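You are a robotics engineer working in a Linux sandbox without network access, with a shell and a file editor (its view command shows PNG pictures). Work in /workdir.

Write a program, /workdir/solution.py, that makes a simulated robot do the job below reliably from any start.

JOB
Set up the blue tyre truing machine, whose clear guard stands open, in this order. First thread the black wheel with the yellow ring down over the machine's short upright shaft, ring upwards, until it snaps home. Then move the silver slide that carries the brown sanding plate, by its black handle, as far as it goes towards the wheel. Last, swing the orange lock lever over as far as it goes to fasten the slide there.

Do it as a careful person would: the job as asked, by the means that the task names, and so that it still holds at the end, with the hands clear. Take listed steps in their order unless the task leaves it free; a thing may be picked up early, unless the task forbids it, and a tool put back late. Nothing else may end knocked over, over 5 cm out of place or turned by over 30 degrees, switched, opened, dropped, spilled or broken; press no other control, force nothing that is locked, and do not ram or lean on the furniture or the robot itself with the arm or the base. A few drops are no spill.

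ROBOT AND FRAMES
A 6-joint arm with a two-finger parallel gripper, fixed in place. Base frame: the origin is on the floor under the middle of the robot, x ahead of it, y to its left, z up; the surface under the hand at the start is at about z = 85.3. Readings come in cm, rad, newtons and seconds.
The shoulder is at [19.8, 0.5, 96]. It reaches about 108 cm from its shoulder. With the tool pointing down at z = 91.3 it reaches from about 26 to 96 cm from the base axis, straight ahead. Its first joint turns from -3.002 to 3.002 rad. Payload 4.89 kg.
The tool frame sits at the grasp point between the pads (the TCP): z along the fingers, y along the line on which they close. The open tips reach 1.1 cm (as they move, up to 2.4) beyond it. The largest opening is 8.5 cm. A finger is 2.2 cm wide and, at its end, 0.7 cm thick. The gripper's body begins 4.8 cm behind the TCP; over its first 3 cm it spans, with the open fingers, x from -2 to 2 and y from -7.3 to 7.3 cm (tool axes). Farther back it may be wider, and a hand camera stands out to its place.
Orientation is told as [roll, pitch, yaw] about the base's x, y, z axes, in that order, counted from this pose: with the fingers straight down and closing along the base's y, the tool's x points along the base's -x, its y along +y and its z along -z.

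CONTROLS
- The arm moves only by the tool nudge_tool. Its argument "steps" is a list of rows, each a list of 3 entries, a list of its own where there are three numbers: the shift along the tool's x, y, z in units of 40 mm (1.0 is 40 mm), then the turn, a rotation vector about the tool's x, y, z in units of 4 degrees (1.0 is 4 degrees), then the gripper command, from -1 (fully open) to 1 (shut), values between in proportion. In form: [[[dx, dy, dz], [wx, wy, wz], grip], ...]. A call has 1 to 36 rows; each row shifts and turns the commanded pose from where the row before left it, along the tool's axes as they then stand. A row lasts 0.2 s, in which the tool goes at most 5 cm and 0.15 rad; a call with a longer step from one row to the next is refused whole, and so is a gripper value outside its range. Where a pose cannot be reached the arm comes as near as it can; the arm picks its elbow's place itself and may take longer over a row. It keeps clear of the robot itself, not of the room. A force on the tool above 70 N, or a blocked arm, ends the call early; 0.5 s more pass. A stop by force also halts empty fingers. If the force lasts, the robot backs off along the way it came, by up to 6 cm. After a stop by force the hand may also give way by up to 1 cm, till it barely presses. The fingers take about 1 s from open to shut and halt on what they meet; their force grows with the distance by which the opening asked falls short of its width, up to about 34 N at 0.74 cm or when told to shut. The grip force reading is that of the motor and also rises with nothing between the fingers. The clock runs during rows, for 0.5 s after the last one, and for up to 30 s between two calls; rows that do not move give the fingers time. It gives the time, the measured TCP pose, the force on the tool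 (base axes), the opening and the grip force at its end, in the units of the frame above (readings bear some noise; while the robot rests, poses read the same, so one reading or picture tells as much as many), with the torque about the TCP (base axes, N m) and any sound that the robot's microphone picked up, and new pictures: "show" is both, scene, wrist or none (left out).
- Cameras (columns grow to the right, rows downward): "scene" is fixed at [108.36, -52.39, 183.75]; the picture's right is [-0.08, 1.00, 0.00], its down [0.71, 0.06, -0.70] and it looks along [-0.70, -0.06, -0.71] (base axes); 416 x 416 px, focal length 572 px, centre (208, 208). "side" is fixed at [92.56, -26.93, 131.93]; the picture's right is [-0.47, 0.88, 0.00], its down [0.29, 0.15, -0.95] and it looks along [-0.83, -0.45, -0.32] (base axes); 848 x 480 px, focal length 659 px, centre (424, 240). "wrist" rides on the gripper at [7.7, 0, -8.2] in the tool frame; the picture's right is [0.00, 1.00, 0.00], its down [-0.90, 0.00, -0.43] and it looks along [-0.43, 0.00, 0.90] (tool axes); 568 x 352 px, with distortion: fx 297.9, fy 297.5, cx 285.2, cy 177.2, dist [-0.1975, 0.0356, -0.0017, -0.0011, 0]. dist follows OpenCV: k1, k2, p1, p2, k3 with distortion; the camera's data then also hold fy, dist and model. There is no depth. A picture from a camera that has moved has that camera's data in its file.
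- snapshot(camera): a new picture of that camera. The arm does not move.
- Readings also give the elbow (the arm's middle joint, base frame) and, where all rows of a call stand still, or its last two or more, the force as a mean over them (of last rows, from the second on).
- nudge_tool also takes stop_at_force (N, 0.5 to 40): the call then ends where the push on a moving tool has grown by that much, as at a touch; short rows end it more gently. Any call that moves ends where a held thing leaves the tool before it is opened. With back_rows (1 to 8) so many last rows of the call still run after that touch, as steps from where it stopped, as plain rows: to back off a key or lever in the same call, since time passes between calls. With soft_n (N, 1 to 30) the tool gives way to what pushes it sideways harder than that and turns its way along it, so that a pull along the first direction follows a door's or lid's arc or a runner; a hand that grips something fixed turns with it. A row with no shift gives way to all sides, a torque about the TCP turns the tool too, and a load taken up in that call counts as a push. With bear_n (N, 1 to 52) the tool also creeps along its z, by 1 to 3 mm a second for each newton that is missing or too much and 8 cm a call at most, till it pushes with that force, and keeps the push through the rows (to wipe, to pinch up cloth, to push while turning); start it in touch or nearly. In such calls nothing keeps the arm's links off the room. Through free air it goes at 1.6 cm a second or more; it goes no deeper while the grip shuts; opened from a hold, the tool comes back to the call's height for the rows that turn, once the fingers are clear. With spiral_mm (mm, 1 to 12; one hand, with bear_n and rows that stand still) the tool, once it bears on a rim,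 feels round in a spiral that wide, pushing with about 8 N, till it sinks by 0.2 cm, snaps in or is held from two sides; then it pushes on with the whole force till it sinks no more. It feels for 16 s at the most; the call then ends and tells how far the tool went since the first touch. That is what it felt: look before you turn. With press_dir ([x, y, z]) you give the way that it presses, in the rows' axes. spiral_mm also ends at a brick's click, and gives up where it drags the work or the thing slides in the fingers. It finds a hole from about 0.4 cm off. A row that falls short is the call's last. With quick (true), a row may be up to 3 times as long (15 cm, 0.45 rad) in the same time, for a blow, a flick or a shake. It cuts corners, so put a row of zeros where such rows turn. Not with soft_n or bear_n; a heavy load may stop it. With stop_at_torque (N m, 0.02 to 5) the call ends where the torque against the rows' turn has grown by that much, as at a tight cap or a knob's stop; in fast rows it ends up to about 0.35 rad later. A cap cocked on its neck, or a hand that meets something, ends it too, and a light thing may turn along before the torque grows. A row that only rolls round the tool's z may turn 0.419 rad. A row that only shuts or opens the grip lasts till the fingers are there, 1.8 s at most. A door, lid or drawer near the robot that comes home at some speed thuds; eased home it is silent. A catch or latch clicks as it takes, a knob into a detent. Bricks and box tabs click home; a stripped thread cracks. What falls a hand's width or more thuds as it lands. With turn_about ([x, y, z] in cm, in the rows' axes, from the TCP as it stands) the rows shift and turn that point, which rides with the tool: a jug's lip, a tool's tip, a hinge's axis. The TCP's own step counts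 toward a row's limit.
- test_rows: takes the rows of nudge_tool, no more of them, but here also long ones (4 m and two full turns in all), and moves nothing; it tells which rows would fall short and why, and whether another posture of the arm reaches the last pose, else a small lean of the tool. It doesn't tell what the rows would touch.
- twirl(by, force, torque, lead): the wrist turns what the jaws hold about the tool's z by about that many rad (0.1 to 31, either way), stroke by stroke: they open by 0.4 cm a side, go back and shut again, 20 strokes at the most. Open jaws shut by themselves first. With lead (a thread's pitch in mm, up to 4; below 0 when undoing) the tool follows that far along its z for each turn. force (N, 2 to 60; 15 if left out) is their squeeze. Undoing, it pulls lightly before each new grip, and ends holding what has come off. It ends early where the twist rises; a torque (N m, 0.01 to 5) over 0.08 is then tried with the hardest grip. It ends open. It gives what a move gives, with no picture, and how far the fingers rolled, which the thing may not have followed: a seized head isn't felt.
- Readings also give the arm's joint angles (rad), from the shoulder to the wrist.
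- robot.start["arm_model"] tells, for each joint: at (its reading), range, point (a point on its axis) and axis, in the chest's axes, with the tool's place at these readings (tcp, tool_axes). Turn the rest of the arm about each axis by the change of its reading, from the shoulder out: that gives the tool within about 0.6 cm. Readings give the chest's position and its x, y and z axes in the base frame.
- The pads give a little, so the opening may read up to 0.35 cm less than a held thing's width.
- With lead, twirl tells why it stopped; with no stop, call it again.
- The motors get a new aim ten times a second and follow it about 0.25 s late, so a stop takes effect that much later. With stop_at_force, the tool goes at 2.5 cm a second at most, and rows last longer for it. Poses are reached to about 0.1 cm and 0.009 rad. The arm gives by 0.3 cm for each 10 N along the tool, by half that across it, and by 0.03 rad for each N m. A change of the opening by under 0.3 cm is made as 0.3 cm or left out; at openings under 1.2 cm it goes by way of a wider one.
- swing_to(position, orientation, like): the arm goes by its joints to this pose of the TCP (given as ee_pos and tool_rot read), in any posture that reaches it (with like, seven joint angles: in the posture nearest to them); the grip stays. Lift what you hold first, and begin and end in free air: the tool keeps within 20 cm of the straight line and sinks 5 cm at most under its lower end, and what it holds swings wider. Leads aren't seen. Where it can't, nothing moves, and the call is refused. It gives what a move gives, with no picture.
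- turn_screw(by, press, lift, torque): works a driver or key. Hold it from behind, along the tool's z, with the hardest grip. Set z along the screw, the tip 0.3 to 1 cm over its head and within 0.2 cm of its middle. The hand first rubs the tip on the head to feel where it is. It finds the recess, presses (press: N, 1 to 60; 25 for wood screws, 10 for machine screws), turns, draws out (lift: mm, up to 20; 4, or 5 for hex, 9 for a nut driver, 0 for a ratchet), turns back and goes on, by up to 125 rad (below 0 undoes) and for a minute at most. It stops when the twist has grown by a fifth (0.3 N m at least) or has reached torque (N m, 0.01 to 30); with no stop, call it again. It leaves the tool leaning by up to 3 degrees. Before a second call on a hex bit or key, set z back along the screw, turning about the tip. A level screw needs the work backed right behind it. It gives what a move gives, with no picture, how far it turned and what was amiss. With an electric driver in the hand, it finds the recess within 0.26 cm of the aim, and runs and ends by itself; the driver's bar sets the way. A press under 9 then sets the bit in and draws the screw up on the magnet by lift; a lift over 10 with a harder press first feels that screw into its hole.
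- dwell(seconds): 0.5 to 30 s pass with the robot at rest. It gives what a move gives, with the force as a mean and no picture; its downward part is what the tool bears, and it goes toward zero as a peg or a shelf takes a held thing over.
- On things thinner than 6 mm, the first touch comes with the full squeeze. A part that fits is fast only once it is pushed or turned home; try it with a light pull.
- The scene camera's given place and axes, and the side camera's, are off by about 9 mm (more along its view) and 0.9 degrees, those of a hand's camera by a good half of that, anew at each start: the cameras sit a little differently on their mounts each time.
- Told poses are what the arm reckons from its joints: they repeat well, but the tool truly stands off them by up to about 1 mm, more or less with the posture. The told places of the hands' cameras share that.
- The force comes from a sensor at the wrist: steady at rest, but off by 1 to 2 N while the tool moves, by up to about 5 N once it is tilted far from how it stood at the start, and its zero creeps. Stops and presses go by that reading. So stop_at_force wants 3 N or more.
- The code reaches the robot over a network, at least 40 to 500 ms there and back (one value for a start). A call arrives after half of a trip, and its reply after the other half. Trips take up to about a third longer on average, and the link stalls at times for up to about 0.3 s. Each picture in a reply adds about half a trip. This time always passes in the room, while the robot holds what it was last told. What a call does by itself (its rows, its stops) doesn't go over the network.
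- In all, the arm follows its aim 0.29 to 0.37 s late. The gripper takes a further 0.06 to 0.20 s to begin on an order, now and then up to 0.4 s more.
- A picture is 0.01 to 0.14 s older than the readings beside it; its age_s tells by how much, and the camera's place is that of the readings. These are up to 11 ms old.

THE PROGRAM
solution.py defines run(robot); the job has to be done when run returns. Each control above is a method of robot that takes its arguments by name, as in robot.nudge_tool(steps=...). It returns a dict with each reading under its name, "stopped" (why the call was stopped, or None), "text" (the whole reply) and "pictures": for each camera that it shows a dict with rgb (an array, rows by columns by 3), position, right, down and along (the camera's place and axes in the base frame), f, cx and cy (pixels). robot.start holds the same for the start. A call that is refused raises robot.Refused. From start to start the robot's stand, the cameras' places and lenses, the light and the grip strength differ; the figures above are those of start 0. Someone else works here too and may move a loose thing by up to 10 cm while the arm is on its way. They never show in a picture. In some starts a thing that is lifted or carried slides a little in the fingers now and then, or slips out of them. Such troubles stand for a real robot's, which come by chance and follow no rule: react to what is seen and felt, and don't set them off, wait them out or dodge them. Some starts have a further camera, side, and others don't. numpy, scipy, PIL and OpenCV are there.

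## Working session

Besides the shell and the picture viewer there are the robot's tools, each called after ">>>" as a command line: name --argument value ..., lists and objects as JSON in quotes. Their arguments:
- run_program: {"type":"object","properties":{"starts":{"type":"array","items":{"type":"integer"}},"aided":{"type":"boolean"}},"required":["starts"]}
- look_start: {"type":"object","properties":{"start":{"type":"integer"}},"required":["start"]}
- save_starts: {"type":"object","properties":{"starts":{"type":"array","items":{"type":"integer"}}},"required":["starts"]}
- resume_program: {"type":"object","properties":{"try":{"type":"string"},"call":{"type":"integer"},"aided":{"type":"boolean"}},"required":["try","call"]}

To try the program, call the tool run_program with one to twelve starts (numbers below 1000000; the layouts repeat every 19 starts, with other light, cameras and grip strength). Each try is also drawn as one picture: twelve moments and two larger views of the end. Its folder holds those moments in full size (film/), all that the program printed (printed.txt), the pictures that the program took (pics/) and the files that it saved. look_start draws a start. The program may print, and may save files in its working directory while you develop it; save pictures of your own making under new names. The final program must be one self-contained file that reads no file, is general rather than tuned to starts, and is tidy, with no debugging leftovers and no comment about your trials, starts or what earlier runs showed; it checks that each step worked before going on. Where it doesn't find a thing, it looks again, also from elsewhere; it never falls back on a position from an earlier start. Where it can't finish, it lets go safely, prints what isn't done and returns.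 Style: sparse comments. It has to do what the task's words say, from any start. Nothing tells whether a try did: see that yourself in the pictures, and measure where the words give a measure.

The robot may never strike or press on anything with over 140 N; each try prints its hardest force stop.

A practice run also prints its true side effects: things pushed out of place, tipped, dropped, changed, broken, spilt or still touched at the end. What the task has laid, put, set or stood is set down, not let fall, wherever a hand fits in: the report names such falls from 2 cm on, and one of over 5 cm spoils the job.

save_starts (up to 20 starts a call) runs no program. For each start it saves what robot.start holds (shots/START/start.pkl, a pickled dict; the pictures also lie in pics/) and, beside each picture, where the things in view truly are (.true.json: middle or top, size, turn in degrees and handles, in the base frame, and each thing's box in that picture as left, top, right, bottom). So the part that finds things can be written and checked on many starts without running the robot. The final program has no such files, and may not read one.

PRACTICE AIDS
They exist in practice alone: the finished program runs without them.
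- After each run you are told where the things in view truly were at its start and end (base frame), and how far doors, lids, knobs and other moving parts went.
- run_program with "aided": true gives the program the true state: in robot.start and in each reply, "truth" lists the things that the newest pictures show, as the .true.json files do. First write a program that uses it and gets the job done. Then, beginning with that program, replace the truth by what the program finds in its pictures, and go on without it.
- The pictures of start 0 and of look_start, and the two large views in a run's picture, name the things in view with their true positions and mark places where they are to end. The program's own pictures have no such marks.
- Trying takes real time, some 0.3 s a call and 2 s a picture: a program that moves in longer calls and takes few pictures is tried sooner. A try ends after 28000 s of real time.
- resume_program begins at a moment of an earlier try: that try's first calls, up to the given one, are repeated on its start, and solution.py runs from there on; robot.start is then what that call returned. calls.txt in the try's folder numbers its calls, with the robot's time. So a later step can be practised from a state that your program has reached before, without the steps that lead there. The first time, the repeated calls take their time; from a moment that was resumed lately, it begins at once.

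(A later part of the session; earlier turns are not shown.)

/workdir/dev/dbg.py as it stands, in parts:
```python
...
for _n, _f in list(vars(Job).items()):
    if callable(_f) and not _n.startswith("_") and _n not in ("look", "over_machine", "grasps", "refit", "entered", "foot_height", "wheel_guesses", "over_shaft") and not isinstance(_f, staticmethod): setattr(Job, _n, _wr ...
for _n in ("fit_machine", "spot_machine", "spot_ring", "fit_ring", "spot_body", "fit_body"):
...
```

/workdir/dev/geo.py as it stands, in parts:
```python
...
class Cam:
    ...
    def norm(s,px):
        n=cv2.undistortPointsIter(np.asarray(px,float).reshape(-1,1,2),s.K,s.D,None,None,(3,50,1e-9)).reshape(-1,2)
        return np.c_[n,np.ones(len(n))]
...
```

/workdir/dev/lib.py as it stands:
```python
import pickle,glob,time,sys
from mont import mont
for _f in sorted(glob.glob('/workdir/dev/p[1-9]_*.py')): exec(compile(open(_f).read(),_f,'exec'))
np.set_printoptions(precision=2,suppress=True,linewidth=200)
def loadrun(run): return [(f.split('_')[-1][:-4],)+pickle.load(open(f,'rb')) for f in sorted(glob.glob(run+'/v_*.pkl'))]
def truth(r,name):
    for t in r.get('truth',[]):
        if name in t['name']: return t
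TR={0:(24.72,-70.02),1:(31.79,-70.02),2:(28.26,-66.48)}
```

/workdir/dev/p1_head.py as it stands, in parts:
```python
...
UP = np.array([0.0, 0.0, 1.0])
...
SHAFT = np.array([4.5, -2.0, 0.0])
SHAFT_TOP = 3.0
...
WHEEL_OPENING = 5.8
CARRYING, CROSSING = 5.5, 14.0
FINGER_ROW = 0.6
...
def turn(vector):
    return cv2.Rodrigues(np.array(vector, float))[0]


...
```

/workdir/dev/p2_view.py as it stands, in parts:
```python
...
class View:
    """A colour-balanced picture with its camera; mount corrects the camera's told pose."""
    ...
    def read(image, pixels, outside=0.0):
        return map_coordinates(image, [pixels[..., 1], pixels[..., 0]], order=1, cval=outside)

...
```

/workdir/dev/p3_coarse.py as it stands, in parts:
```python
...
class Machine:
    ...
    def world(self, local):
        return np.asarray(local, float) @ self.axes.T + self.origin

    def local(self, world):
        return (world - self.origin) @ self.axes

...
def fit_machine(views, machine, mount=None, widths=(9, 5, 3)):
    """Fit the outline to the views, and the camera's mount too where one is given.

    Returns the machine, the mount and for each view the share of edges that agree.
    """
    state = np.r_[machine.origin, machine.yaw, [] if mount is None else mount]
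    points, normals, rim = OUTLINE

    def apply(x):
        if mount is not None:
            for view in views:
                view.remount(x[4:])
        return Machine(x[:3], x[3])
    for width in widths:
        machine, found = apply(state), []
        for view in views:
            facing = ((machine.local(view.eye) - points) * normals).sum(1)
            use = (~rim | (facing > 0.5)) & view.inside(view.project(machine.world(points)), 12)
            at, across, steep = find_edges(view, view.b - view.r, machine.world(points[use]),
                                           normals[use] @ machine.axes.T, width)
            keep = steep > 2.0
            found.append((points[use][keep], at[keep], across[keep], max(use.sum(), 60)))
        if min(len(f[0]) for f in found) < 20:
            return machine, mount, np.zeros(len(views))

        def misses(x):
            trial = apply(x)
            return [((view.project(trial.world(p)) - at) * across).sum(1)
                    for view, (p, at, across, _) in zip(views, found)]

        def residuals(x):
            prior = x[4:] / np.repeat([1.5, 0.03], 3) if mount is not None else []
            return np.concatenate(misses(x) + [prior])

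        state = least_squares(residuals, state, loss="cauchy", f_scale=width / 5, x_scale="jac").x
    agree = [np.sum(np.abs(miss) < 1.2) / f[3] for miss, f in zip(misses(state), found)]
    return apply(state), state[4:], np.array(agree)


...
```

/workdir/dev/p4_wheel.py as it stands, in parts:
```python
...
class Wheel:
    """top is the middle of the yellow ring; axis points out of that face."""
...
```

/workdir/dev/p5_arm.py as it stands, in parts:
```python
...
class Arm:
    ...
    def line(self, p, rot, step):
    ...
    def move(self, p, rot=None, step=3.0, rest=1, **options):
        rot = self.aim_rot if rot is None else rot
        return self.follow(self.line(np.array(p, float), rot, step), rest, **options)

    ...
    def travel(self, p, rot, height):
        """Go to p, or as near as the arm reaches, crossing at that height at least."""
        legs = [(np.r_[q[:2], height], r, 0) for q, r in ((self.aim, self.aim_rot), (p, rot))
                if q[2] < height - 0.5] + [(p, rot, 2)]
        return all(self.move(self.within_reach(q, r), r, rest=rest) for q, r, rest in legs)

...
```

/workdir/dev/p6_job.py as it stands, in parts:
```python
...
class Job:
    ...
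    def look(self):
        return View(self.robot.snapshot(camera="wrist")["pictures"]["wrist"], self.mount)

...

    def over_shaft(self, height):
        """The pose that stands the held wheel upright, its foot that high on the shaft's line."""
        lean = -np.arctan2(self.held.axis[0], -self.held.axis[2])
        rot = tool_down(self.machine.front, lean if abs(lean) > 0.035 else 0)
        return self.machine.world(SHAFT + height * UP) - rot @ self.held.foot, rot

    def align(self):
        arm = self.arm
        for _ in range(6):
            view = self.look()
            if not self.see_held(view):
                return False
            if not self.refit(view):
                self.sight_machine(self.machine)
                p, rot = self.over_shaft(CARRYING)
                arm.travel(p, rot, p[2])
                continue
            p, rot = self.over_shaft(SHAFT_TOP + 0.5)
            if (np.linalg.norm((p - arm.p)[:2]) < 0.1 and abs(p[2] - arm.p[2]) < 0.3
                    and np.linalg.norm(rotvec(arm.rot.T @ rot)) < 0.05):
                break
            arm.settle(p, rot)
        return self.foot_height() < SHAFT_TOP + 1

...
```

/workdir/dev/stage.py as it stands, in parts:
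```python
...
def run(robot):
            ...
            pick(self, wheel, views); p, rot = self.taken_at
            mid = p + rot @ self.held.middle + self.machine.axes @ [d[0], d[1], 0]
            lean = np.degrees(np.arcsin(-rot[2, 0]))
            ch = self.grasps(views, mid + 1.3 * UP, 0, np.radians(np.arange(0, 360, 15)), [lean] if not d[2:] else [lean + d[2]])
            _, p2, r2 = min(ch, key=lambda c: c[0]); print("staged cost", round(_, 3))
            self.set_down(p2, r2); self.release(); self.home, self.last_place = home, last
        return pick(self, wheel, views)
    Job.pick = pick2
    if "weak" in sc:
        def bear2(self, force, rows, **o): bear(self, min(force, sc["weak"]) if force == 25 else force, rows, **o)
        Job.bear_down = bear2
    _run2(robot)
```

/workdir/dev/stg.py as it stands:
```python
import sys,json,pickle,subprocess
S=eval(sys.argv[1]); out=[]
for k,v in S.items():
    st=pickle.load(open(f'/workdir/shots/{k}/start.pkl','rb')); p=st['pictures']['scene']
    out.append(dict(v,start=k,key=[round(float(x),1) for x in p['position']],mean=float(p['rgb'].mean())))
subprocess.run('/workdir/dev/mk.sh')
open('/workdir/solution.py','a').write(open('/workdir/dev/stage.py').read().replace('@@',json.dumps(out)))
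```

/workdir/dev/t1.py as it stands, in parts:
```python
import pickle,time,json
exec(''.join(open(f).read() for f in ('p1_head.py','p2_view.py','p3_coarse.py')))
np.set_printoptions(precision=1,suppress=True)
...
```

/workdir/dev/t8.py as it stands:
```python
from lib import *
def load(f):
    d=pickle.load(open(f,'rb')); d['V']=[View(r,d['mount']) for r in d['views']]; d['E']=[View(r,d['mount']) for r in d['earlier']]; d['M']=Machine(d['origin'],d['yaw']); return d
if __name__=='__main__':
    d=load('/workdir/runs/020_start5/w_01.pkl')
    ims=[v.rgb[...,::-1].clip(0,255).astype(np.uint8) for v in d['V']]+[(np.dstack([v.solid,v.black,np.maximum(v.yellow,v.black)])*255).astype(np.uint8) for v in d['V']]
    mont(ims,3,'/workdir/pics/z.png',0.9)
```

>>> run_program --starts '[18,19,20,21,23,13,24]' --aided true

```text
start 18: the program ran to its end; ended at 268 s after 134 calls; force stops 0; side effects: none; picture: runs/024_start18/film.png
truly, at the start (base frame, cm): truer arbor middle [30.1, -71.1, 93.8], turned to 0.0 degrees (shut 0.0, open 360.0); truer feed slide middle [24.2, -65.2, 93.8], slid to 0.0 (shut 0.0, open 2.6); truer feed lock lever middle [24.9, -62.2, 94.2], turned to 0.0 degrees (shut 0.0, open 70.0); sponge middle [46.0, -38.9, 86.9]; microfibre cloth middle [38.2, -20.2, 85.3], its own corners [[52.5, -19.0, 85.3], [37.6, -6.2, 85.3], [24.6, -21.2, 85.6], [39.5, -34.0, 85.3]], 100% lying open; dusting brush middle [61.4, -38.5, 85.8], turned -155.0 degrees; hex driver middle [46.0, -48.2, 93.8], turned 135.0 degrees; hex driver middle [48.6, -50.7, 93.8], turned 135.0 degrees; warmer heat dial middle [22.9, -32.0, 92.5], turned to 0.0 degrees (shut 0.0, open 140.0); hex driver middle [51.1, -53.2, 93.8], turned 135.0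 degrees; driver stand middle [49.9, -52.0, 87.6], turned 135.0 degrees; hex driver middle [53.7, -55.8, 93.8], turned 135.0 degrees; tyre warmer middle [21.2, -39.6, 88.9], turned 135.0 degrees; tyre warmer lid middle [19.0, -41.8, 93.4], turned to -0.0 degrees (shut 0.0, open 105.0); spur gear middle [69.7, -49.9, 85.9], turned 135.0 degrees; parts tray middle [71.4, -51.6, 86.3], turned 135.0 degrees
truly, at the end (base frame, cm): truer arbor middle [30.1, -71.1, 93.8], turned to 2.7 degrees (shut 0.0, open 360.0); truer feed slide middle [26.0, -67.1, 93.8], slid to 2.59 (shut 0.0, open 2.6); truer feed lock lever middle [26.4, -62.5, 94.2], turned to 70.0 degrees (shut 0.0, open 70.0); sprung abrasive plate middle [28.5, -69.5, 95.8], slid to 0.06 (shut 0.0, open 0.3); yellow-ringed rear wheel middle [30.1, -71.1, 95.7], turned -46.0 degrees; truer guard middle [22.5, -78.2, 96.5], turned to 105.0 degrees (shut 0.0, open 105.0); tyre truer middle [28.3, -66.5, 90.9], turned 135.0 degrees; truer power switch middle [38.2, -67.9, 92.4], slid to 0.0 (shut 0.0, open 1.0); tyre truer plug middle [5.2, -74.0, 94.2], turned 135.0 degrees; tyre truer cord middle [10.8, -71.1, 86.7]; tyre warmer lid middle [19.0, -41.8, 93.4], turned to -0.0 degrees (shut 0.0, open 105.0); tyre warmer plug middle [-6.1, -62.7, 94.2], turned 135.0 degrees; tyre warmer cord middle [2.7, -54.7, 86.1]; tyre warmer middle [21.2, -39.6, 88.9], turned 135.0 degrees; hex driver middle [46.0, -48.2, 93.8], turned 135.0 degrees; blue-ringed rear wheel middle [49.5, -64.3, 87.1], turned -175.0 degrees
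truly, parts that move: truer arbor turns from 0 (shut) to 360 (open) degrees: 0 at the start, 0 to 2.7 on the way, 2.7 at the end; truer feed slide slides from 0 (shut) to 26 (open) mm: 0 at the start, 0 to 26 on the way, 25.9 at the end; truer feed lock lever turns from 0 (shut) to 70 (open) degrees: 0 at the start, 0 to 70 on the way, 70 at the end; warmer heat dial turns from 0 (shut) to 140 (open) degrees: 0 at the start, 0 to 0 on the way, 0 at the end; tyre warmer lid turns from 0 (shut) to 105 (open) degrees: -0 at the start, -0 to -0 on the way, -0 at the end; sprung abrasive plate slides from 0 (shut) to 3 (open) mm: -0 at the start, -0 to 0.6 on the way, 0.6 at the end; truer power switch slides from 0 (shut) to 10 (open) mm: 0 at the start, 0 to 0 on the way, 0 at the end; truer guard turns from 0 (shut) to 105 (open) degrees: 105 at the start, 105 to 105 on the way, 105 at the end
{'drops': [[11.6, 6.5, 5.5, 0, 0]], 'start': 18}
saw ([20.0, 17.0, -4.6], 2, 163) true [([20.0, 16.9, -4.6], 0)]
saw ([12.6, 6.9, -4.3], 90, -43) true [([12.8, 6.9, -4.3], 90)]
saw ([19.1, 16.0, -4.6], 2, 148) true [([19.1, 15.9, -4.6], 0)]
Done: the wheel is home, the slide is at its stop and the lever is locked.

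start 19: the program ran to its end; ended at 266 s after 134 calls; force stops 0; side effects: none; picture: runs/024_start19/film.png
truly, at the start (base frame, cm): truer arbor middle [26.5, -74.6, 93.8], turned to 0.0 degrees (shut 0.0, open 360.0); truer feed slide middle [20.7, -68.8, 93.8], slid to 0.0 (shut 0.0, open 2.6); truer feed lock lever middle [21.3, -65.7, 94.2], turned to 0.0 degrees (shut 0.0, open 70.0); warmer heat dial middle [19.4, -35.5, 92.5], turned to 0.0 degrees (shut 0.0, open 140.0); tyre warmer lid middle [15.5, -45.3, 93.4], turned to -0.0 degrees (shut 0.0, open 105.0); sponge middle [42.4, -42.4, 86.9]; tyre warmer middle [17.7, -43.1, 88.9], turned 135.0 degrees; hex driver middle [42.5, -51.7, 93.8], turned 135.0 degrees; microfibre cloth middle [34.7, -23.7, 85.3], its own corners [[49.0, -22.6, 85.3], [34.0, -9.7, 85.3], [21.1, -24.7, 85.6], [36.0, -37.5, 85.3]], 100% lying open; hex driver middle [45.0, -54.2, 93.8], turned 135.0 degrees; hex driver middle [47.6, -56.8, 93.8], turned 135.0 degrees; driver stand middle [46.3, -55.5, 87.6], turned 135.0 degrees; hex driver middle [50.1, -59.3, 93.8], turned 135.0 degrees; dusting brush middle [57.9, -42.0, 85.8], turned -155.0 degrees; sprung abrasive plate middle [23.1, -71.2, 95.8], slid to -0.0 (shut 0.0, open 0.3); truer power switch middle [34.6, -71.4, 92.4], slid to 0.0 (shut 0.0, open 1.0)
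truly, at the end (base frame, cm): truer arbor middle [26.5, -74.6, 93.8], turned to 0.8 degrees (shut 0.0, open 360.0); truer feed slide middle [22.5, -70.6, 93.8], slid to 2.59 (shut 0.0, open 2.6); truer feed lock lever middle [22.8, -66.0, 94.2], turned to 70.0 degrees (shut 0.0, open 70.0); sprung abrasive plate middle [24.9, -73.0, 95.8], slid to 0.06 (shut 0.0, open 0.3); yellow-ringed rear wheel middle [26.5, -74.6, 95.7], turned 90.0 degrees; truer guard middle [19.0, -81.7, 96.5], turned to 105.0 degrees (shut 0.0, open 105.0); tyre truer middle [24.8, -70.0, 90.9], turned 135.0 degrees; truer power switch middle [34.7, -71.4, 92.4], slid to 0.0 (shut 0.0, open 1.0); tyre truer plug middle [1.7, -77.5, 94.2], turned 135.0 degrees; tyre truer cord middle [7.3, -74.7, 86.7]; tyre warmer lid middle [15.5, -45.3, 93.4], turned to -0.0 degrees (shut 0.0, open 105.0); tyre warmer plug middle [-9.6, -66.2, 94.2], turned 135.0 degrees; tyre warmer cord middle [-0.8, -58.3, 86.1]; tyre warmer middle [17.7, -43.1, 88.9], turned 135.0 degrees; hex driver middle [42.5, -51.7, 93.8], turned 135.0 degrees; blue-ringed rear wheel middle [46.0, -67.9, 87.1], turned -175.0 degrees
truly, parts that move: truer arbor turns from 0 (shut) to 360 (open) degrees: 0 at the start, 0 to 0.8 on the way, 0.8 at the end; truer feed slide slides from 0 (shut) to 26 (open) mm: 0 at the start, 0 to 26 on the way, 25.9 at the end; truer feed lock lever turns from 0 (shut) to 70 (open) degrees: 0 at the start, 0 to 70 on the way, 70 at the end; warmer heat dial turns from 0 (shut) to 140 (open) degrees: 0 at the start, 0 to 0 on the way, 0 at the end; tyre warmer lid turns from 0 (shut) to 105 (open) degrees: -0 at the start, -0 to -0 on the way, -0 at the end; sprung abrasive plate slides from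 0 (shut) to 3 (open) mm: -0 at the start, -0 to 0.6 on the way, 0.6 at the end; truer power switch slides from 0 (shut) to 10 (open) mm: 0 at the start, 0 to 0 on the way, 0 at the end; truer guard turns from 0 (shut) to 105 (open) degrees: 105 at the start, 105 to 105 on the way, 105 at the end
{'drops': [[11.5, 7.8, 5.5, 0, 0]], 'start': 19}
saw ([20.2, 16.9, -4.6], 2, 126) true [([20.1, 16.9, -4.5], 0)]
saw ([13.4, 8.9, -4.3], 90, -11) true [([13.8, 8.9, -4.1], 90)]
saw ([13.9, 10.4, -4.6], 0, 155) true [([13.9, 10.3, -4.5], 0)]
Done: the wheel is home, the slide is at its stop and the lever is locked.

start 20: the program ran to its end; ended at 499 s after 220 calls; force stops 0; side effects: none; picture: runs/024_start20/film.png
truly, at the start (base frame, cm): truer arbor middle [33.6, -74.6, 93.8], turned to 0.0 degrees (shut 0.0, open 360.0); truer feed slide middle [27.7, -68.8, 93.8], slid to 0.0 (shut 0.0, open 2.6); truer feed lock lever middle [28.4, -65.7, 94.2], turned to 0.0 degrees (shut 0.0, open 70.0); tyre warmer lid middle [22.6, -45.3, 93.4], turned to -0.0 degrees (shut 0.0, open 105.0); warmer heat dial middle [26.4, -35.5, 92.5], turned to 0.0 degrees (shut 0.0, open 140.0); tyre warmer middle [24.7, -43.1, 88.9], turned 135.0 degrees; hex driver middle [49.6, -51.7, 93.8], turned 135.0 degrees; sprung abrasive plate middle [30.2, -71.2, 95.8], slid to -0.0 (shut 0.0, open 0.3); hex driver middle [52.1, -54.2, 93.8], turned 135.0 degrees; sponge middle [49.5, -42.4, 86.9]; hex driver middle [54.7, -56.8, 93.8], turned 135.0 degrees; truer power switch middle [41.7, -71.4, 92.4], slid to 0.0 (shut 0.0, open 1.0); tyre truer middle [31.8, -70.0, 90.9], turned 135.0 degrees; driver stand middle [53.4, -55.5, 87.6], turned 135.0 degrees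; hex driver middle [57.2, -59.3, 93.8], turned 135.0 degrees; microfibre cloth middle [41.7, -23.7, 85.3], its own corners [[56.1, -22.6, 85.3], [41.1, -9.7, 85.3], [28.1, -24.7, 85.6], [43.1, -37.5, 85.3]], 100% lying open
truly, at the end (base frame, cm): truer arbor middle [33.6, -74.6, 93.8], turned to 1.2 degrees (shut 0.0, open 360.0); truer feed slide middle [29.6, -70.6, 93.8], slid to 2.6 (shut 0.0, open 2.6); truer feed lock lever middle [29.9, -66.0, 94.2], turned to 70.0 degrees (shut 0.0, open 70.0); sprung abrasive plate middle [32.0, -73.0, 95.8], slid to 0.06 (shut 0.0, open 0.3); yellow-ringed rear wheel middle [33.6, -74.6, 95.7], turned -46.0 degrees; truer guard middle [26.0, -81.7, 96.5], turned to 105.0 degrees (shut 0.0, open 105.0); tyre truer middle [31.8, -70.0, 90.9], turned 135.0 degrees; truer power switch middle [41.7, -71.4, 92.4], slid to 0.0 (shut 0.0, open 1.0); tyre truer plug middle [8.8, -77.5, 94.2], turned 135.0 degrees; tyre truer cord middle [14.3, -74.7, 86.7]; tyre warmer lid middle [22.6, -45.3, 93.4], turned to -0.0 degrees (shut 0.0, open 105.0); tyre warmer plug middle [-2.6, -66.2, 94.2], turned 135.0 degrees; tyre warmer cord middle [6.3, -58.3, 86.1]; tyre warmer middle [24.7, -43.1, 88.9], turned 135.0 degrees; hex driver middle [49.7, -51.7, 93.8], turned 129.0 degrees; blue-ringed rear wheel middle [53.1, -67.7, 87.1], turned -173.0 degrees
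truly, parts that move: truer arbor turns from 0 (shut) to 360 (open) degrees: 0 at the start, 0 to 1.2 on the way, 1.2 at the end; truer feed slide slides from 0 (shut) to 26 (open) mm: 0 at the start, 0 to 26 on the way, 26 at the end; truer feed lock lever turns from 0 (shut) to 70 (open) degrees: 0 at the start, 0 to 70 on the way, 70 at the end; tyre warmer lid turns from 0 (shut) to 105 (open) degrees: -0 at the start, -0 to -0 on the way, -0 at the end; warmer heat dial turns from 0 (shut) to 140 (open) degrees: 0 at the start, 0 to 0 on the way, 0 at the end; sprung abrasive plate slides from 0 (shut) to 3 (open) mm: -0 at the start, -0 to 0.6 on the way, 0.6 at the end; truer power switch slides from 0 (shut) to 10 (open) mm: 0 at the start, 0 to 0 on the way, 0 at the end; truer guard turns from 0 (shut) to 105 (open) degrees: 105 at the start, 105 to 105 on the way, 105 at the end
{'drops': [[8.8, 4, 5.5, 0, 0]], 'start': 20}
saw ([20.1, 17.0, -4.7], 2, 147) true [([20.0, 17.0, -4.7], 0)]
saw ([9.2, -2.9, 1.8], 180, -180) true [([9.4, -2.7, 1.7], 180)]
saw ([9.1, -3.0, 1.8], 180, -180) true [([9.4, -2.7, 1.7], 180)]
saw ([19.2, 16.4, -4.7], 180, -180) true [([19.5, 16.5, -4.7], 180)]
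saw ([19.2, 16.4, -4.7], 180, -180) true [([19.5, 16.5, -4.7], 180)]
saw ([19.7, 17.8, -4.3], 90, -122) true [([19.9, 17.9, -4.3], 90)]
saw ([19.8, 17.0, -4.3], 90, -179) true [([19.9, 17.1, -4.3], 90)]
saw ([18.7, 15.7, -4.6], 1, 138) true [([18.7, 15.8, -4.7], 0)]
Done: the wheel is home, the slide is at its stop and the lever is locked.

start 21: the program ran to its end; ended at 322 s after 131 calls; force stops 0; side effects: none; picture: runs/024_start21/film.png
truly, at the start (base frame, cm): truer arbor middle [30.1, -71.1, 93.8], turned to 0.0 degrees (shut 0.0, open 360.0); truer feed slide middle [24.2, -65.2, 93.8], slid to 0.0 (shut 0.0, open 2.6); truer feed lock lever middle [24.9, -62.2, 94.2], turned to 0.0 degrees (shut 0.0, open 70.0); tyre warmer lid middle [19.0, -41.8, 93.4], turned to -0.0 degrees (shut 0.0, open 105.0); sprung abrasive plate middle [26.7, -67.7, 95.8], slid to -0.0 (shut 0.0, open 0.3); tyre warmer plug middle [-6.1, -62.7, 94.2], turned 135.0 degrees; tyre truer plug middle [5.2, -74.0, 94.2], turned 135.0 degrees; tyre warmer cord middle [2.7, -54.7, 86.1]; warmer heat dial middle [22.9, -32.0, 92.5], turned to 0.0 degrees (shut 0.0, open 140.0); tyre warmer middle [21.2, -39.6, 88.9], turned 135.0 degrees; truer guard middle [22.5, -78.2, 96.5], turned to 105.0 degrees (shut 0.0, open 105.0); tyre truer middle [28.3, -66.5, 90.9], turned 135.0 degrees; tyre truer cord middle [10.8, -71.1, 86.7]; truer power switch middle [38.2, -67.9, 92.4], slid to 0.0 (shut 0.0, open 1.0); hex driver middle [46.0, -48.2, 93.8], turned 135.0 degrees
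truly, at the end (base frame, cm): truer arbor middle [30.1, -71.1, 93.8], turned to -0.1 degrees (shut 0.0, open 360.0); truer feed slide middle [26.0, -67.1, 93.8], slid to 2.59 (shut 0.0, open 2.6); truer feed lock lever middle [26.4, -62.5, 94.2], turned to 70.0 degrees (shut 0.0, open 70.0); sprung abrasive plate middle [28.5, -69.5, 95.8], slid to 0.06 (shut 0.0, open 0.3); yellow-ringed rear wheel middle [30.1, -71.1, 95.7], turned -105.0 degrees; truer guard middle [22.5, -78.2, 96.5], turned to 105.0 degrees (shut 0.0, open 105.0); tyre truer middle [28.3, -66.5, 90.9], turned 135.0 degrees; truer power switch middle [38.2, -67.9, 92.4], slid to 0.0 (shut 0.0, open 1.0); tyre truer plug middle [5.2, -74.0, 94.2], turned 135.0 degrees; tyre truer cord middle [10.8, -71.1, 86.7]; tyre warmer lid middle [19.0, -41.8, 93.4], turned to -0.0 degrees (shut 0.0, open 105.0); tyre warmer plug middle [-6.1, -62.7, 94.2], turned 135.0 degrees; tyre warmer cord middle [2.7, -54.7, 86.1]; hex driver middle [46.0, -48.2, 93.8], turned 135.0 degrees; tyre warmer middle [21.2, -39.6, 88.9], turned 135.0 degrees; blue-ringed rear wheel middle [49.5, -64.3, 87.1], turned -175.0 degrees
truly, parts that move: truer arbor turns from 0 (shut) to 360 (open) degrees: 0 at the start, -0.2 to 0.1 on the way, -0.1 at the end; truer feed slide slides from 0 (shut) to 26 (open) mm: 0 at the start, 0 to 26 on the way, 25.9 at the end; truer feed lock lever turns from 0 (shut) to 70 (open) degrees: 0 at the start, 0 to 70 on the way, 70 at the end; tyre warmer lid turns from 0 (shut) to 105 (open) degrees: -0 at the start, -0 to -0 on the way, -0 at the end; sprung abrasive plate slides from 0 (shut) to 3 (open) mm: -0 at the start, -0 to 0.6 on the way, 0.6 at the end; warmer heat dial turns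 from 0 (shut) to 140 (open) degrees: 0 at the start, 0 to 0 on the way, 0 at the end; truer guard turns from 0 (shut) to 105 (open) degrees: 105 at the start, 105 to 105 on the way, 105 at the end; truer power switch slides from 0 (shut) to 10 (open) mm: 0 at the start, 0 to 0 on the way, 0 at the end
{'drops': [[12.2, 8.3, 5.5, 0, 0]], 'start': 21}
saw ([20.1, 16.9, -4.6], 3, 133) true [([20.1, 16.8, -4.6], 0)]
saw ([14.1, 9.5, -4.3], 90, -12) true [([14.4, 9.5, -4.2], 90)]
saw ([14.5, 11.0, -4.6], 1, 180) true [([14.5, 10.9, -4.6], 0)]
Done: the wheel is home, the slide is at its stop and the lever is locked.

start 23: the program ran to its end; ended at 235 s after 118 calls; force stops 0; side effects: none; picture: runs/024_start23/film.png
truly, at the start (base frame, cm): truer arbor middle [33.6, -74.6, 93.8], turned to 0.0 degrees (shut 0.0, open 360.0); truer feed slide middle [27.7, -68.8, 93.8], slid to 0.0 (shut 0.0, open 2.6); truer feed lock lever middle [28.4, -65.7, 94.2], turned to 0.0 degrees (shut 0.0, open 70.0); warmer heat dial middle [26.4, -35.5, 92.5], turned to 0.0 degrees (shut 0.0, open 140.0); sponge middle [49.5, -42.4, 86.9]; microfibre cloth middle [41.7, -23.7, 85.3], its own corners [[56.1, -22.6, 85.3], [41.1, -9.7, 85.3], [28.1, -24.7, 85.6], [43.1, -37.5, 85.3]], 100% lying open; hex driver middle [49.6, -51.7, 93.8], turned 135.0 degrees; hex driver middle [52.1, -54.2, 93.8], turned 135.0 degrees; tyre warmer lid middle [22.6, -45.3, 93.4], turned to -0.0 degrees (shut 0.0, open 105.0); tyre warmer middle [24.7, -43.1, 88.9], turned 135.0 degrees; dusting brush middle [64.9, -42.0, 85.8], turned -155.0 degrees; hex driver middle [54.7, -56.8, 93.8], turned 135.0 degrees; driver stand middle [53.4, -55.5, 87.6], turned 135.0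 degrees; hex driver middle [57.2, -59.3, 93.8], turned 135.0 degrees
truly, at the end (base frame, cm): truer arbor middle [33.6, -74.6, 93.8], turned to 1.2 degrees (shut 0.0, open 360.0); truer feed slide middle [29.6, -70.6, 93.8], slid to 2.59 (shut 0.0, open 2.6); truer feed lock lever middle [29.9, -66.0, 94.2], turned to 70.0 degrees (shut 0.0, open 70.0); sprung abrasive plate middle [32.0, -73.0, 95.8], slid to 0.06 (shut 0.0, open 0.3); yellow-ringed rear wheel middle [33.6, -74.6, 95.7], turned 60.0 degrees; truer guard middle [26.0, -81.7, 96.5], turned to 105.0 degrees (shut 0.0, open 105.0); tyre truer middle [31.8, -70.0, 90.9], turned 135.0 degrees; truer power switch middle [41.7, -71.4, 92.4], slid to 0.0 (shut 0.0, open 1.0); tyre truer plug middle [8.8, -77.5, 94.2], turned 135.0 degrees; tyre truer cord middle [14.4, -74.7, 86.7]; tyre warmer lid middle [22.6, -45.3, 93.4], turned to -0.0 degrees (shut 0.0, open 105.0); tyre warmer plug middle [-2.6, -66.2, 94.2], turned 135.0 degrees; tyre warmer cord middle [6.3, -58.3, 86.1]; tyre warmer middle [24.7, -43.1, 88.9], turned 135.0 degrees; hex driver middle [49.6, -51.7, 93.8], turned 135.0 degrees; blue-ringed rear wheel middle [53.0, -67.9, 87.1], turned -175.0 degrees
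truly, parts that move: truer arbor turns from 0 (shut) to 360 (open) degrees: 0 at the start, 0 to 1.2 on the way, 1.2 at the end; truer feed slide slides from 0 (shut) to 26 (open) mm: 0 at the start, 0 to 26 on the way, 25.9 at the end; truer feed lock lever turns from 0 (shut) to 70 (open) degrees: 0 at the start, 0 to 70 on the way, 70 at the end; warmer heat dial turns from 0 (shut) to 140 (open) degrees: 0 at the start, 0 to 0 on the way, 0 at the end; tyre warmer lid turns from 0 (shut) to 105 (open) degrees: -0 at the start, -0 to -0 on the way, -0 at the end; sprung abrasive plate slides from 0 (shut) to 3 (open) mm: -0 at the start, -0 to 0.6 on the way, 0.6 at the end; truer power switch slides from 0 (shut) to 10 (open) mm: 0 at the start, 0 to 0 on the way, 0 at the end; truer guard turns from 0 (shut) to 105 (open) degrees: 105 at the start, 105 to 105 on the way, 105 at the end
{'drops': [[6.2, 0, 5.5, 0, 0]], 'start': 23}
saw ([20.1, 17.0, -4.7], 1, -151) true [([20.1, 17.0, -4.6], 0)]
saw ([17.4, 5.3, -4.7], 2, 85) true [([17.5, 5.3, -4.6], 0)]
saw ([17.4, 5.3, -4.7], 1, -164) true [([17.5, 5.3, -4.6], 0)]
Done: the wheel is home, the slide is at its stop and the lever is locked.

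start 13: the program ran to its end; ended at 244 s after 126 calls; force stops 0; side effects: none; picture: runs/024_start13/film.png
truly, at the start (base frame, cm): truer arbor middle [33.6, -74.6, 93.8], turned to 0.0 degrees (shut 0.0, open 360.0); truer feed slide middle [27.7, -68.8, 93.8], slid to 0.0 (shut 0.0, open 2.6); truer feed lock lever middle [28.4, -65.7, 94.2], turned to 0.0 degrees (shut 0.0, open 70.0); tyre warmer plug middle [-2.6, -66.2, 94.2], turned 135.0 degrees; tyre warmer lid middle [22.6, -45.3, 93.4], turned to -0.0 degrees (shut 0.0, open 105.0); tyre warmer cord middle [6.3, -58.3, 86.1]; warmer heat dial middle [26.4, -35.5, 92.5], turned to 0.0 degrees (shut 0.0, open 140.0); tyre warmer middle [24.7, -43.1, 88.9], turned 135.0 degrees; tyre truer plug middle [8.8, -77.5, 94.2], turned 135.0 degrees; sprung abrasive plate middle [30.2, -71.2, 95.8], slid to -0.0 (shut 0.0, open 0.3); tyre truer cord middle [14.3, -74.7, 86.7]
truly, at the end (base frame, cm): truer arbor middle [33.6, -74.6, 93.8], turned to 0.2 degrees (shut 0.0, open 360.0); truer feed slide middle [29.6, -70.6, 93.8], slid to 2.59 (shut 0.0, open 2.6); truer feed lock lever middle [29.9, -66.0, 94.2], turned to 70.0 degrees (shut 0.0, open 70.0); sprung abrasive plate middle [32.0, -73.0, 95.8], slid to 0.06 (shut 0.0, open 0.3); yellow-ringed rear wheel middle [33.6, -74.6, 95.7], turned -165.0 degrees; truer guard middle [26.0, -81.7, 96.5], turned to 105.0 degrees (shut 0.0, open 105.0); tyre truer middle [31.8, -70.0, 90.9], turned 135.0 degrees; truer power switch middle [41.7, -71.4, 92.4], slid to 0.0 (shut 0.0, open 1.0); tyre truer plug middle [8.8, -77.5, 94.2], turned 135.0 degrees; tyre truer cord middle [14.3, -74.7, 86.7]; tyre warmer lid middle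 [22.6, -45.3, 93.4], turned to -0.0 degrees (shut 0.0, open 105.0); tyre warmer plug middle [-2.6, -66.2, 94.2], turned 135.0 degrees; tyre warmer cord middle [6.3, -58.3, 86.1]; tyre warmer middle [24.7, -43.1, 88.9], turned 135.0 degrees; hex driver middle [49.6, -51.7, 93.8], turned 135.0 degrees; blue-ringed rear wheel middle [53.0, -67.9, 87.1], turned -175.0 degrees
truly, parts that move: truer arbor turns from 0 (shut) to 360 (open) degrees: 0 at the start, 0 to 0.2 on the way, 0.2 at the end; truer feed slide slides from 0 (shut) to 26 (open) mm: 0 at the start, 0 to 26 on the way, 25.9 at the end; truer feed lock lever turns from 0 (shut) to 70 (open) degrees: 0 at the start, 0 to 70 on the way, 70 at the end; tyre warmer lid turns from 0 (shut) to 105 (open) degrees: -0 at the start, -0 to -0 on the way, -0 at the end; warmer heat dial turns from 0 (shut) to 140 (open) degrees: 0 at the start, 0 to 0 on the way, 0 at the end; sprung abrasive plate slides from 0 (shut) to 3 (open) mm: -0 at the start, -0 to 0.6 on the way, 0.6 at the end; truer power switch slides from 0 (shut) to 10 (open) mm: 0 at the start, 0 to 0 on the way, 0 at the end; truer guard turns from 0 (shut) to 105 (open) degrees: 105 at the start, 105 to 105 on the way, 105 at the end
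{'moves': [[9, -1, 25]], 'start': 13}
saw ([20.1, 17.0, -4.6], 2, 150) true [([20.0, 17.1, -4.7], 0)]
staged cost 0.135
#46 None ['out of reach, approached as far as the arm can: row 3 (row 3: joint 3 at its end (1 is at the shoulder); short by 0.8 cm and 0.0 rad)']
saw ([29.9, 16.3, -4.4], 9, 92) true [([29.9, 16.4, -4.4], 8)]
saw ([30.0, 16.4, -4.4], 9, 100) true [([29.9, 16.4, -4.4], 8)]
Done: the wheel is home, the slide is at its stop and the lever is locked.

start 24: the program ran to its end; ended at 386 s after 158 calls; force stops 0; side effects: none; picture: runs/024_start24/film.png
truly, at the start (base frame, cm): truer arbor middle [30.1, -71.1, 93.8], turned to 0.0 degrees (shut 0.0, open 360.0); truer feed slide middle [24.2, -65.2, 93.8], slid to 0.0 (shut 0.0, open 2.6); truer feed lock lever middle [24.9, -62.2, 94.2], turned to 0.0 degrees (shut 0.0, open 70.0); tyre warmer plug middle [-6.1, -62.7, 94.2], turned 135.0 degrees; tyre truer plug middle [5.2, -74.0, 94.2], turned 135.0 degrees; tyre warmer cord middle [2.7, -54.7, 86.1]; tyre warmer lid middle [19.0, -41.8, 93.4], turned to -0.0 degrees (shut 0.0, open 105.0); tyre truer cord middle [10.8, -71.1, 86.7]; sprung abrasive plate middle [26.7, -67.7, 95.8], slid to -0.0 (shut 0.0, open 0.3); truer guard middle [22.5, -78.2, 96.5], turned to 105.0 degrees (shut 0.0, open 105.0); tyre warmer middle [21.2, -39.6, 88.9], turned 135.0 degrees; warmer heat dial middle [22.9, -32.0, 92.5], turned to 0.0 degrees (shut 0.0, open 140.0); tyre truer middle [28.3, -66.5, 90.9], turned 135.0 degrees
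truly, at the end (base frame, cm): truer arbor middle [30.1, -71.1, 93.8], turned to 0.3 degrees (shut 0.0, open 360.0); truer feed slide middle [26.0, -67.1, 93.8], slid to 2.59 (shut 0.0, open 2.6); truer feed lock lever middle [26.4, -62.5, 94.2], turned to 70.0 degrees (shut 0.0, open 70.0); sprung abrasive plate middle [28.5, -69.5, 95.8], slid to 0.05 (shut 0.0, open 0.3); yellow-ringed rear wheel middle [30.1, -71.1, 95.7], turned -105.0 degrees; truer guard middle [22.5, -78.2, 96.5], turned to 105.0 degrees (shut 0.0, open 105.0); tyre truer middle [28.3, -66.5, 90.9], turned 135.0 degrees; truer power switch middle [38.2, -67.9, 92.4], slid to 0.0 (shut 0.0, open 1.0); tyre truer plug middle [5.2, -74.0, 94.2], turned 135.0 degrees; tyre truer cord middle [10.8, -71.1, 86.7]; tyre warmer lid middle [19.0, -41.8, 93.4], turned to -0.0 degrees (shut 0.0, open 105.0); tyre warmer plug middle [-6.1, -62.7, 94.2], turned 135.0 degrees; tyre warmer cord middle [2.7, -54.7, 86.1]; hex driver middle [46.0, -48.2, 93.8], turned 135.0 degrees; tyre warmer middle [21.2, -39.6, 88.9], turned 135.0 degrees; blue-ringed rear wheel middle [49.5, -64.3, 87.1], turned -175.0 degrees
truly, parts that move: truer arbor turns from 0 (shut) to 360 (open) degrees: 0 at the start, -0.5 to 0.3 on the way, 0.3 at the end; truer feed slide slides from 0 (shut) to 26 (open) mm: 0 at the start, 0 to 26 on the way, 25.9 at the end; truer feed lock lever turns from 0 (shut) to 70 (open) degrees: 0 at the start, 0 to 70 on the way, 70 at the end; tyre warmer lid turns from 0 (shut) to 105 (open) degrees: -0 at the start, -0 to -0 on the way, -0 at the end; sprung abrasive plate slides from 0 (shut) to 3 (open) mm: -0 at the start, -0 to 0.6 on the way, 0.5 at the end; truer guard turns from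 0 (shut) to 105 (open) degrees: 105 at the start, 105 to 105 on the way, 105 at the end; warmer heat dial turns from 0 (shut) to 140 (open) degrees: 0 at the start, 0 to 0 on the way, 0 at the end; truer power switch slides from 0 (shut) to 10 (open) mm: 0 at the start, 0 to 0 on the way, 0 at the end
{'drops': [[15, 15.5, 5.5, 0, 0]], 'start': 24}
saw ([20.1, 17.1, -4.6], 5, 142) true [([19.9, 16.9, -4.5], 0)]
#35 None ['heard: thud']
saw ([22.3, 24.0, -4.3], 90, -61) true [([22.5, 24.0, -4.1], 90)]
saw ([22.3, 24.0, -4.3], 90, -63) true [([22.5, 24.0, -4.1], 90)]
saw ([19.9, 16.8, -4.3], 90, -180) true [([20.0, 16.8, -4.1], 90)]
saw ([20.7, 18.9, -4.7], 5, 145) true [([20.6, 18.7, -4.5], 0)]
Done: the wheel is home, the slide is at its stop and the lever is locked.
```

```bash
cd /workdir; grep -n "plan_turn\|advance False\|stopped\|STOP" runs/024_start20/log.txt | sed 's/  */ /g; s/stopped in row \([0-9]*\): the force.*/STOP\1/' | cut -c1-200 | head -40
```

```text
135: > plan_turn ( W(top [ 36.16 -78.55 91.75] ax [-0. -0. -1.] seen 0.00) )
136: < plan_turn ((0.06 [ 36.16 -78. 94.5 ] R(side 90 lean 30)) (0.05 [ 57.77 -72.18 88.18] R(side 180 lean 10)))
164: #63 143.0 22 {'stop_at_force': 4} [57.81, -72.12, 88.85] F [-0.5, 0.1, 0.1] w 4.28 STOP10
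194: > plan_turn ( W(top [ 56.98 -71.98 85.25] ax [-0. -0. -1.] seen 0.00) )
195: < plan_turn ((0.34 [ 56.27 -71.98 87.89] R(side 0 lean -40)) (0.21 [ 57.49 -72.45 88.05] R(side -150 lean 30)))
208: #79 184.1 10 {'stop_at_force': 6} [54.58, -71.95, 89.98] F [0.1, 0.2, 0.4] w 6.19 STOP4
209: < advance False
240: > plan_turn ( W(top [ 57.01 -71.97 85.25] ax [-0. -0. -1.] seen 0.00) )
241: < plan_turn ((0.11 [ 56.63 -71.97 88.08] R(side 180 lean 20)) (0.54 [ 58.39 -71.45 87.81] R(side -120 lean -50)))
271: #103 250.8 22 {'stop_at_force': 4} [58.32, -71.5, 88.83] F [-1.3, 2.6, -0.6] w 4.28 STOP8
301: > plan_turn ( W(top [ 57.37 -72.94 87.4 ] ax [-0.53 -0.85 -0. ] seen 0.00) )
302: < plan_turn ((0.00 [ 58.32 -71.41 88.5 ] R(side -32 lean -0)) (0.02 [ 57.96 -71.99 88.18] R(side -90 lean -10)))
331: #126 312.5 22 {'stop_at_force': 4} [57.91, -71.98, 88.51] F [-0.5, 0.3, 0.4] w 3.59 STOP13
361: > plan_turn ( W(top [ 56. -72.03 87.4 ] ax [-1. -0.02 0. ] seen 0.00) )
362: < plan_turn ((0.25 [ 57.25 -72.01 88.35] R(side 1 lean -30)) (0.05 [ 57.59 -72.18 88.13] R(side 180 lean 20)))
390: #148 375.2 22 {'stop_at_force': 4} [57.56, -72.16, 89.06] F [0.0, 0.4, 0.2] w 4.28 STOP8
459: #174 425.8 16 {'stop_at_force': 5} [33.62, -74.61, 97.11] F [-0.4, -0.2, 1.2] w 4.28 STOP12
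```

```bash
cd /workdir/dev; python3 - <<'E'
def sub(f,a,b):
    s=open(f).read(); assert s.count(a)==1,(f,a,s.count(a)); open(f,'w').write(s.replace(a,b))
sub('p3_coarse.py','''    Returns the machine, the mount and for each view the share of edges that agree.
''','''    Returns the machine, the mount and for each view the share of edges that agree,
    lengthwise or crosswise, whichever is less.
''')
sub('p3_coarse.py','''            found.append((points[use][keep], at[keep], across[keep], max(use.sum(), 60)))
''','''            ways = (np.abs(normals[use, :2]) > 0.7).T
            weights = ways[:, keep] / np.maximum(ways.sum(1, keepdims=True), 25)
            found.append((points[use][keep], at[keep], across[keep], weights))
''')
sub('p3_coarse.py','''    agree = [np.sum(np.abs(miss) < 1.2) / f[3] for miss, f in zip(misses(state), found)]
''','''    agree = [min(f[3] @ (np.abs(miss) < 1.2)) for miss, f in zip(misses(state), found)]
''')
E
cat > t20.py <<'E'
from t8 import *
import json,glob
from PIL import Image
rng=np.random.default_rng(0)
for run in ('023_start12','024_start13','024_start18','024_start19','024_start23','024_start24'):
    d=load(f'/workdir/runs/{run}/w_00.pkl'); M=d['M']; out=[]
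    print(run,'calib',fit_machine(d['E'][:5],M,d['mount'],(5,3))[2])
    for f in sorted(glob.glob(f'/workdir/runs/{run}/pics/*_wrist.json'))[-9:]:
        pic=json.load(open(f)); pic['rgb']=np.array(Image.open(f[:-5]+'.png').convert('RGB')); v=View(pic,d['mount'])
        e=M.local(v.eye)
        if e[2]>21 or abs(e[0])>7 or abs(e[1]-5.7)>1: continue
        good=fit_machine([v],M)[2][0]; bad=[]
        for sh in ([1,0,0],[-2,0,0],[4,0,0],[-8,0,0],[0,1,0],[0,-1.6,0],[0,3.2,0]):
            m,_,a=fit_machine([v],Machine(M.world(sh),M.yaw))
            if np.linalg.norm(m.origin-M.origin)>0.3: bad.append(a[0])
        out.append(f"{e[0]:.0f}: {good:.2f}/{max(bad):.2f}")
    print(out)
E
python3 t20.py
```

```text
023_start12 calib [0.79 0.77 0.78 0.84 0.75]
['5: 0.71/0.28', '5: 0.70/0.29', '-5: 0.72/0.20', '-5: 0.69/0.16', '-5: 0.70/0.14', '-4: 0.69/0.18', '-4: 0.70/0.17', '-4: 0.69/0.15', '-4: 0.70/0.19']
024_start13 calib [0.73 0.77 0.89 0.8  0.74]
['-5: 0.74/0.19', '-5: 0.74/0.19', '-5: 0.74/0.25', '-5: 0.74/0.22', '-5: 0.72/0.14', '-5: 0.72/0.25']
024_start18 calib [0.73 0.76 0.87 0.72 0.74]
['4: 0.74/0.26', '4: 0.70/0.26', '-5: 0.79/0.30', '-5: 0.79/0.25', '-5: 0.74/0.22', '-5: 0.76/0.22', '-5: 0.78/0.30', '-5: 0.76/0.23']
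024_start19 calib [0.77 0.73 0.82 0.75 0.75]
['4: 0.75/0.22', '4: 0.71/0.29', '4: 0.70/0.26', '-5: 0.73/0.27', '-5: 0.72/0.28', '-5: 0.68/0.20', '-5: 0.68/0.25', '-5: 0.71/0.33', '-5: 0.71/0.31']
024_start23 calib [0.73 0.78 0.89 0.81 0.76]
['-5: 0.70/0.21', '-5: 0.69/0.22', '-4: 0.68/0.19', '-4: 0.68/0.19', '-5: 0.65/0.22', '-5: 0.66/0.16']
024_start24 calib [0.8  0.73 0.79 0.83 0.75]
['5: 0.69/0.18', '5: 0.68/0.26', '-4: 0.71/0.17', '-4: 0.73/0.20', '-4: 0.70/0.18', '-4: 0.70/0.17', '-4: 0.66/0.20', '-4: 0.67/0.21']
```

```bash
cd /workdir/dev; python3 - <<'E'
def sub(f,a,b):
    s=open(f).read(); assert s.count(a)==1,(f,a,s.count(a)); open(f,'w').write(s.replace(a,b))
sub('p1_head.py','CARRYING, CROSSING = 5.5, 14.0','STAND_OFF = np.array([6.5, 5.0, 6.5])\nCROSSING = 14.0')
sub('p6_job.py','''    def over_shaft(self, height):
        """The pose that stands the held wheel upright, its foot that high on the shaft's line."""
''','''    def holding(self, foot):
        """The pose that stands the held wheel upright with its foot at that place of the machine."""
''')
sub('p6_job.py','''        return self.machine.world(SHAFT + height * UP) - rot @ self.held.foot, rot
''','''        return self.machine.world(foot) - rot @ self.held.foot, rot

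    def carry(self):
        p, rot = self.holding(STAND_OFF)
        return self.arm.travel(p, rot, p[2])
''')
sub('p6_job.py','''                p, rot = self.over_shaft(CARRYING)
                arm.travel(p, rot, p[2])
                continue
            p, rot = self.over_shaft(SHAFT_TOP + 0.5)
''','''                self.carry()
                continue
            p, rot = self.holding(SHAFT + (SHAFT_TOP + 0.5) * UP)
''')
sub('p6_job.py','''        p, rot = self.over_shaft(CARRYING)
        carried = arm.move(arm.aim - 4 * arm.rot[:, 2], step=1.5, rest=0) and arm.travel(p, rot, p[2])
''','''        carried = arm.move(arm.aim - 4 * arm.rot[:, 2], step=1.5, rest=0) and self.carry()
''')
sub('p6_job.py','''        for _ in range(6):
            view = self.look()''','''        for _ in range(7):
            view = self.look()''')
s=open('stage.py').read()
s=s.replace("self.over_shaft(CARRYING)","self.holding(SHAFT + 6 * UP)")
s=s.replace('''    if "weak" in sc:''','''    def shifted(name, d):
        f = getattr(Job, name); todo = [d]
        def g(self, *a):
            if todo:
                d = todo.pop(); m = self.machine; self.machine = Machine(m.world([d[0], d[1], 0]), m.yaw + np.radians(d[2]))
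            return f(self, *a)
        setattr(Job, name, g)
    for name, d in sc.get("shift", {}).items(): shifted(name, d)
    if "slid" in sc:
        al = Job.align; todo = [1]
        def al2(self):
            if todo:
                todo.pop(); d = sc["slid"]; h = self.held; ax = turn([0, np.radians(d[2]), 0]) @ h.axis
                self.held = Wheel(h.top + [d[0], 0, d[1]], ax)
            return al(self)
        Job.align = al2
    if "weak" in sc:''')
open('stage.py','w').write(s)
s=open('dbg.py').read().replace('"over_shaft"','"holding"'); open('dbg.py','w').write(s)
E
cd ..; python3 dev/stg.py "{25:dict(shift=dict(thread=[-7,-7,10],move_slide=[5,-8,-10],lock_slide=[2,0,0])), 26:dict(shift=dict(fit_wheel=[8,5,0],push_handle=[1.5,1,0],push_lever=[-1,1.5,0]),slid=[1,1.2,15]), 27:dict(shift=dict(thread=[2,0,0],push_handle=[-6,3,0],push_lever=[5,5,0]),slid=[-0.8,-1.2,-15])}"
```

```text
1240 ../solution.py
```

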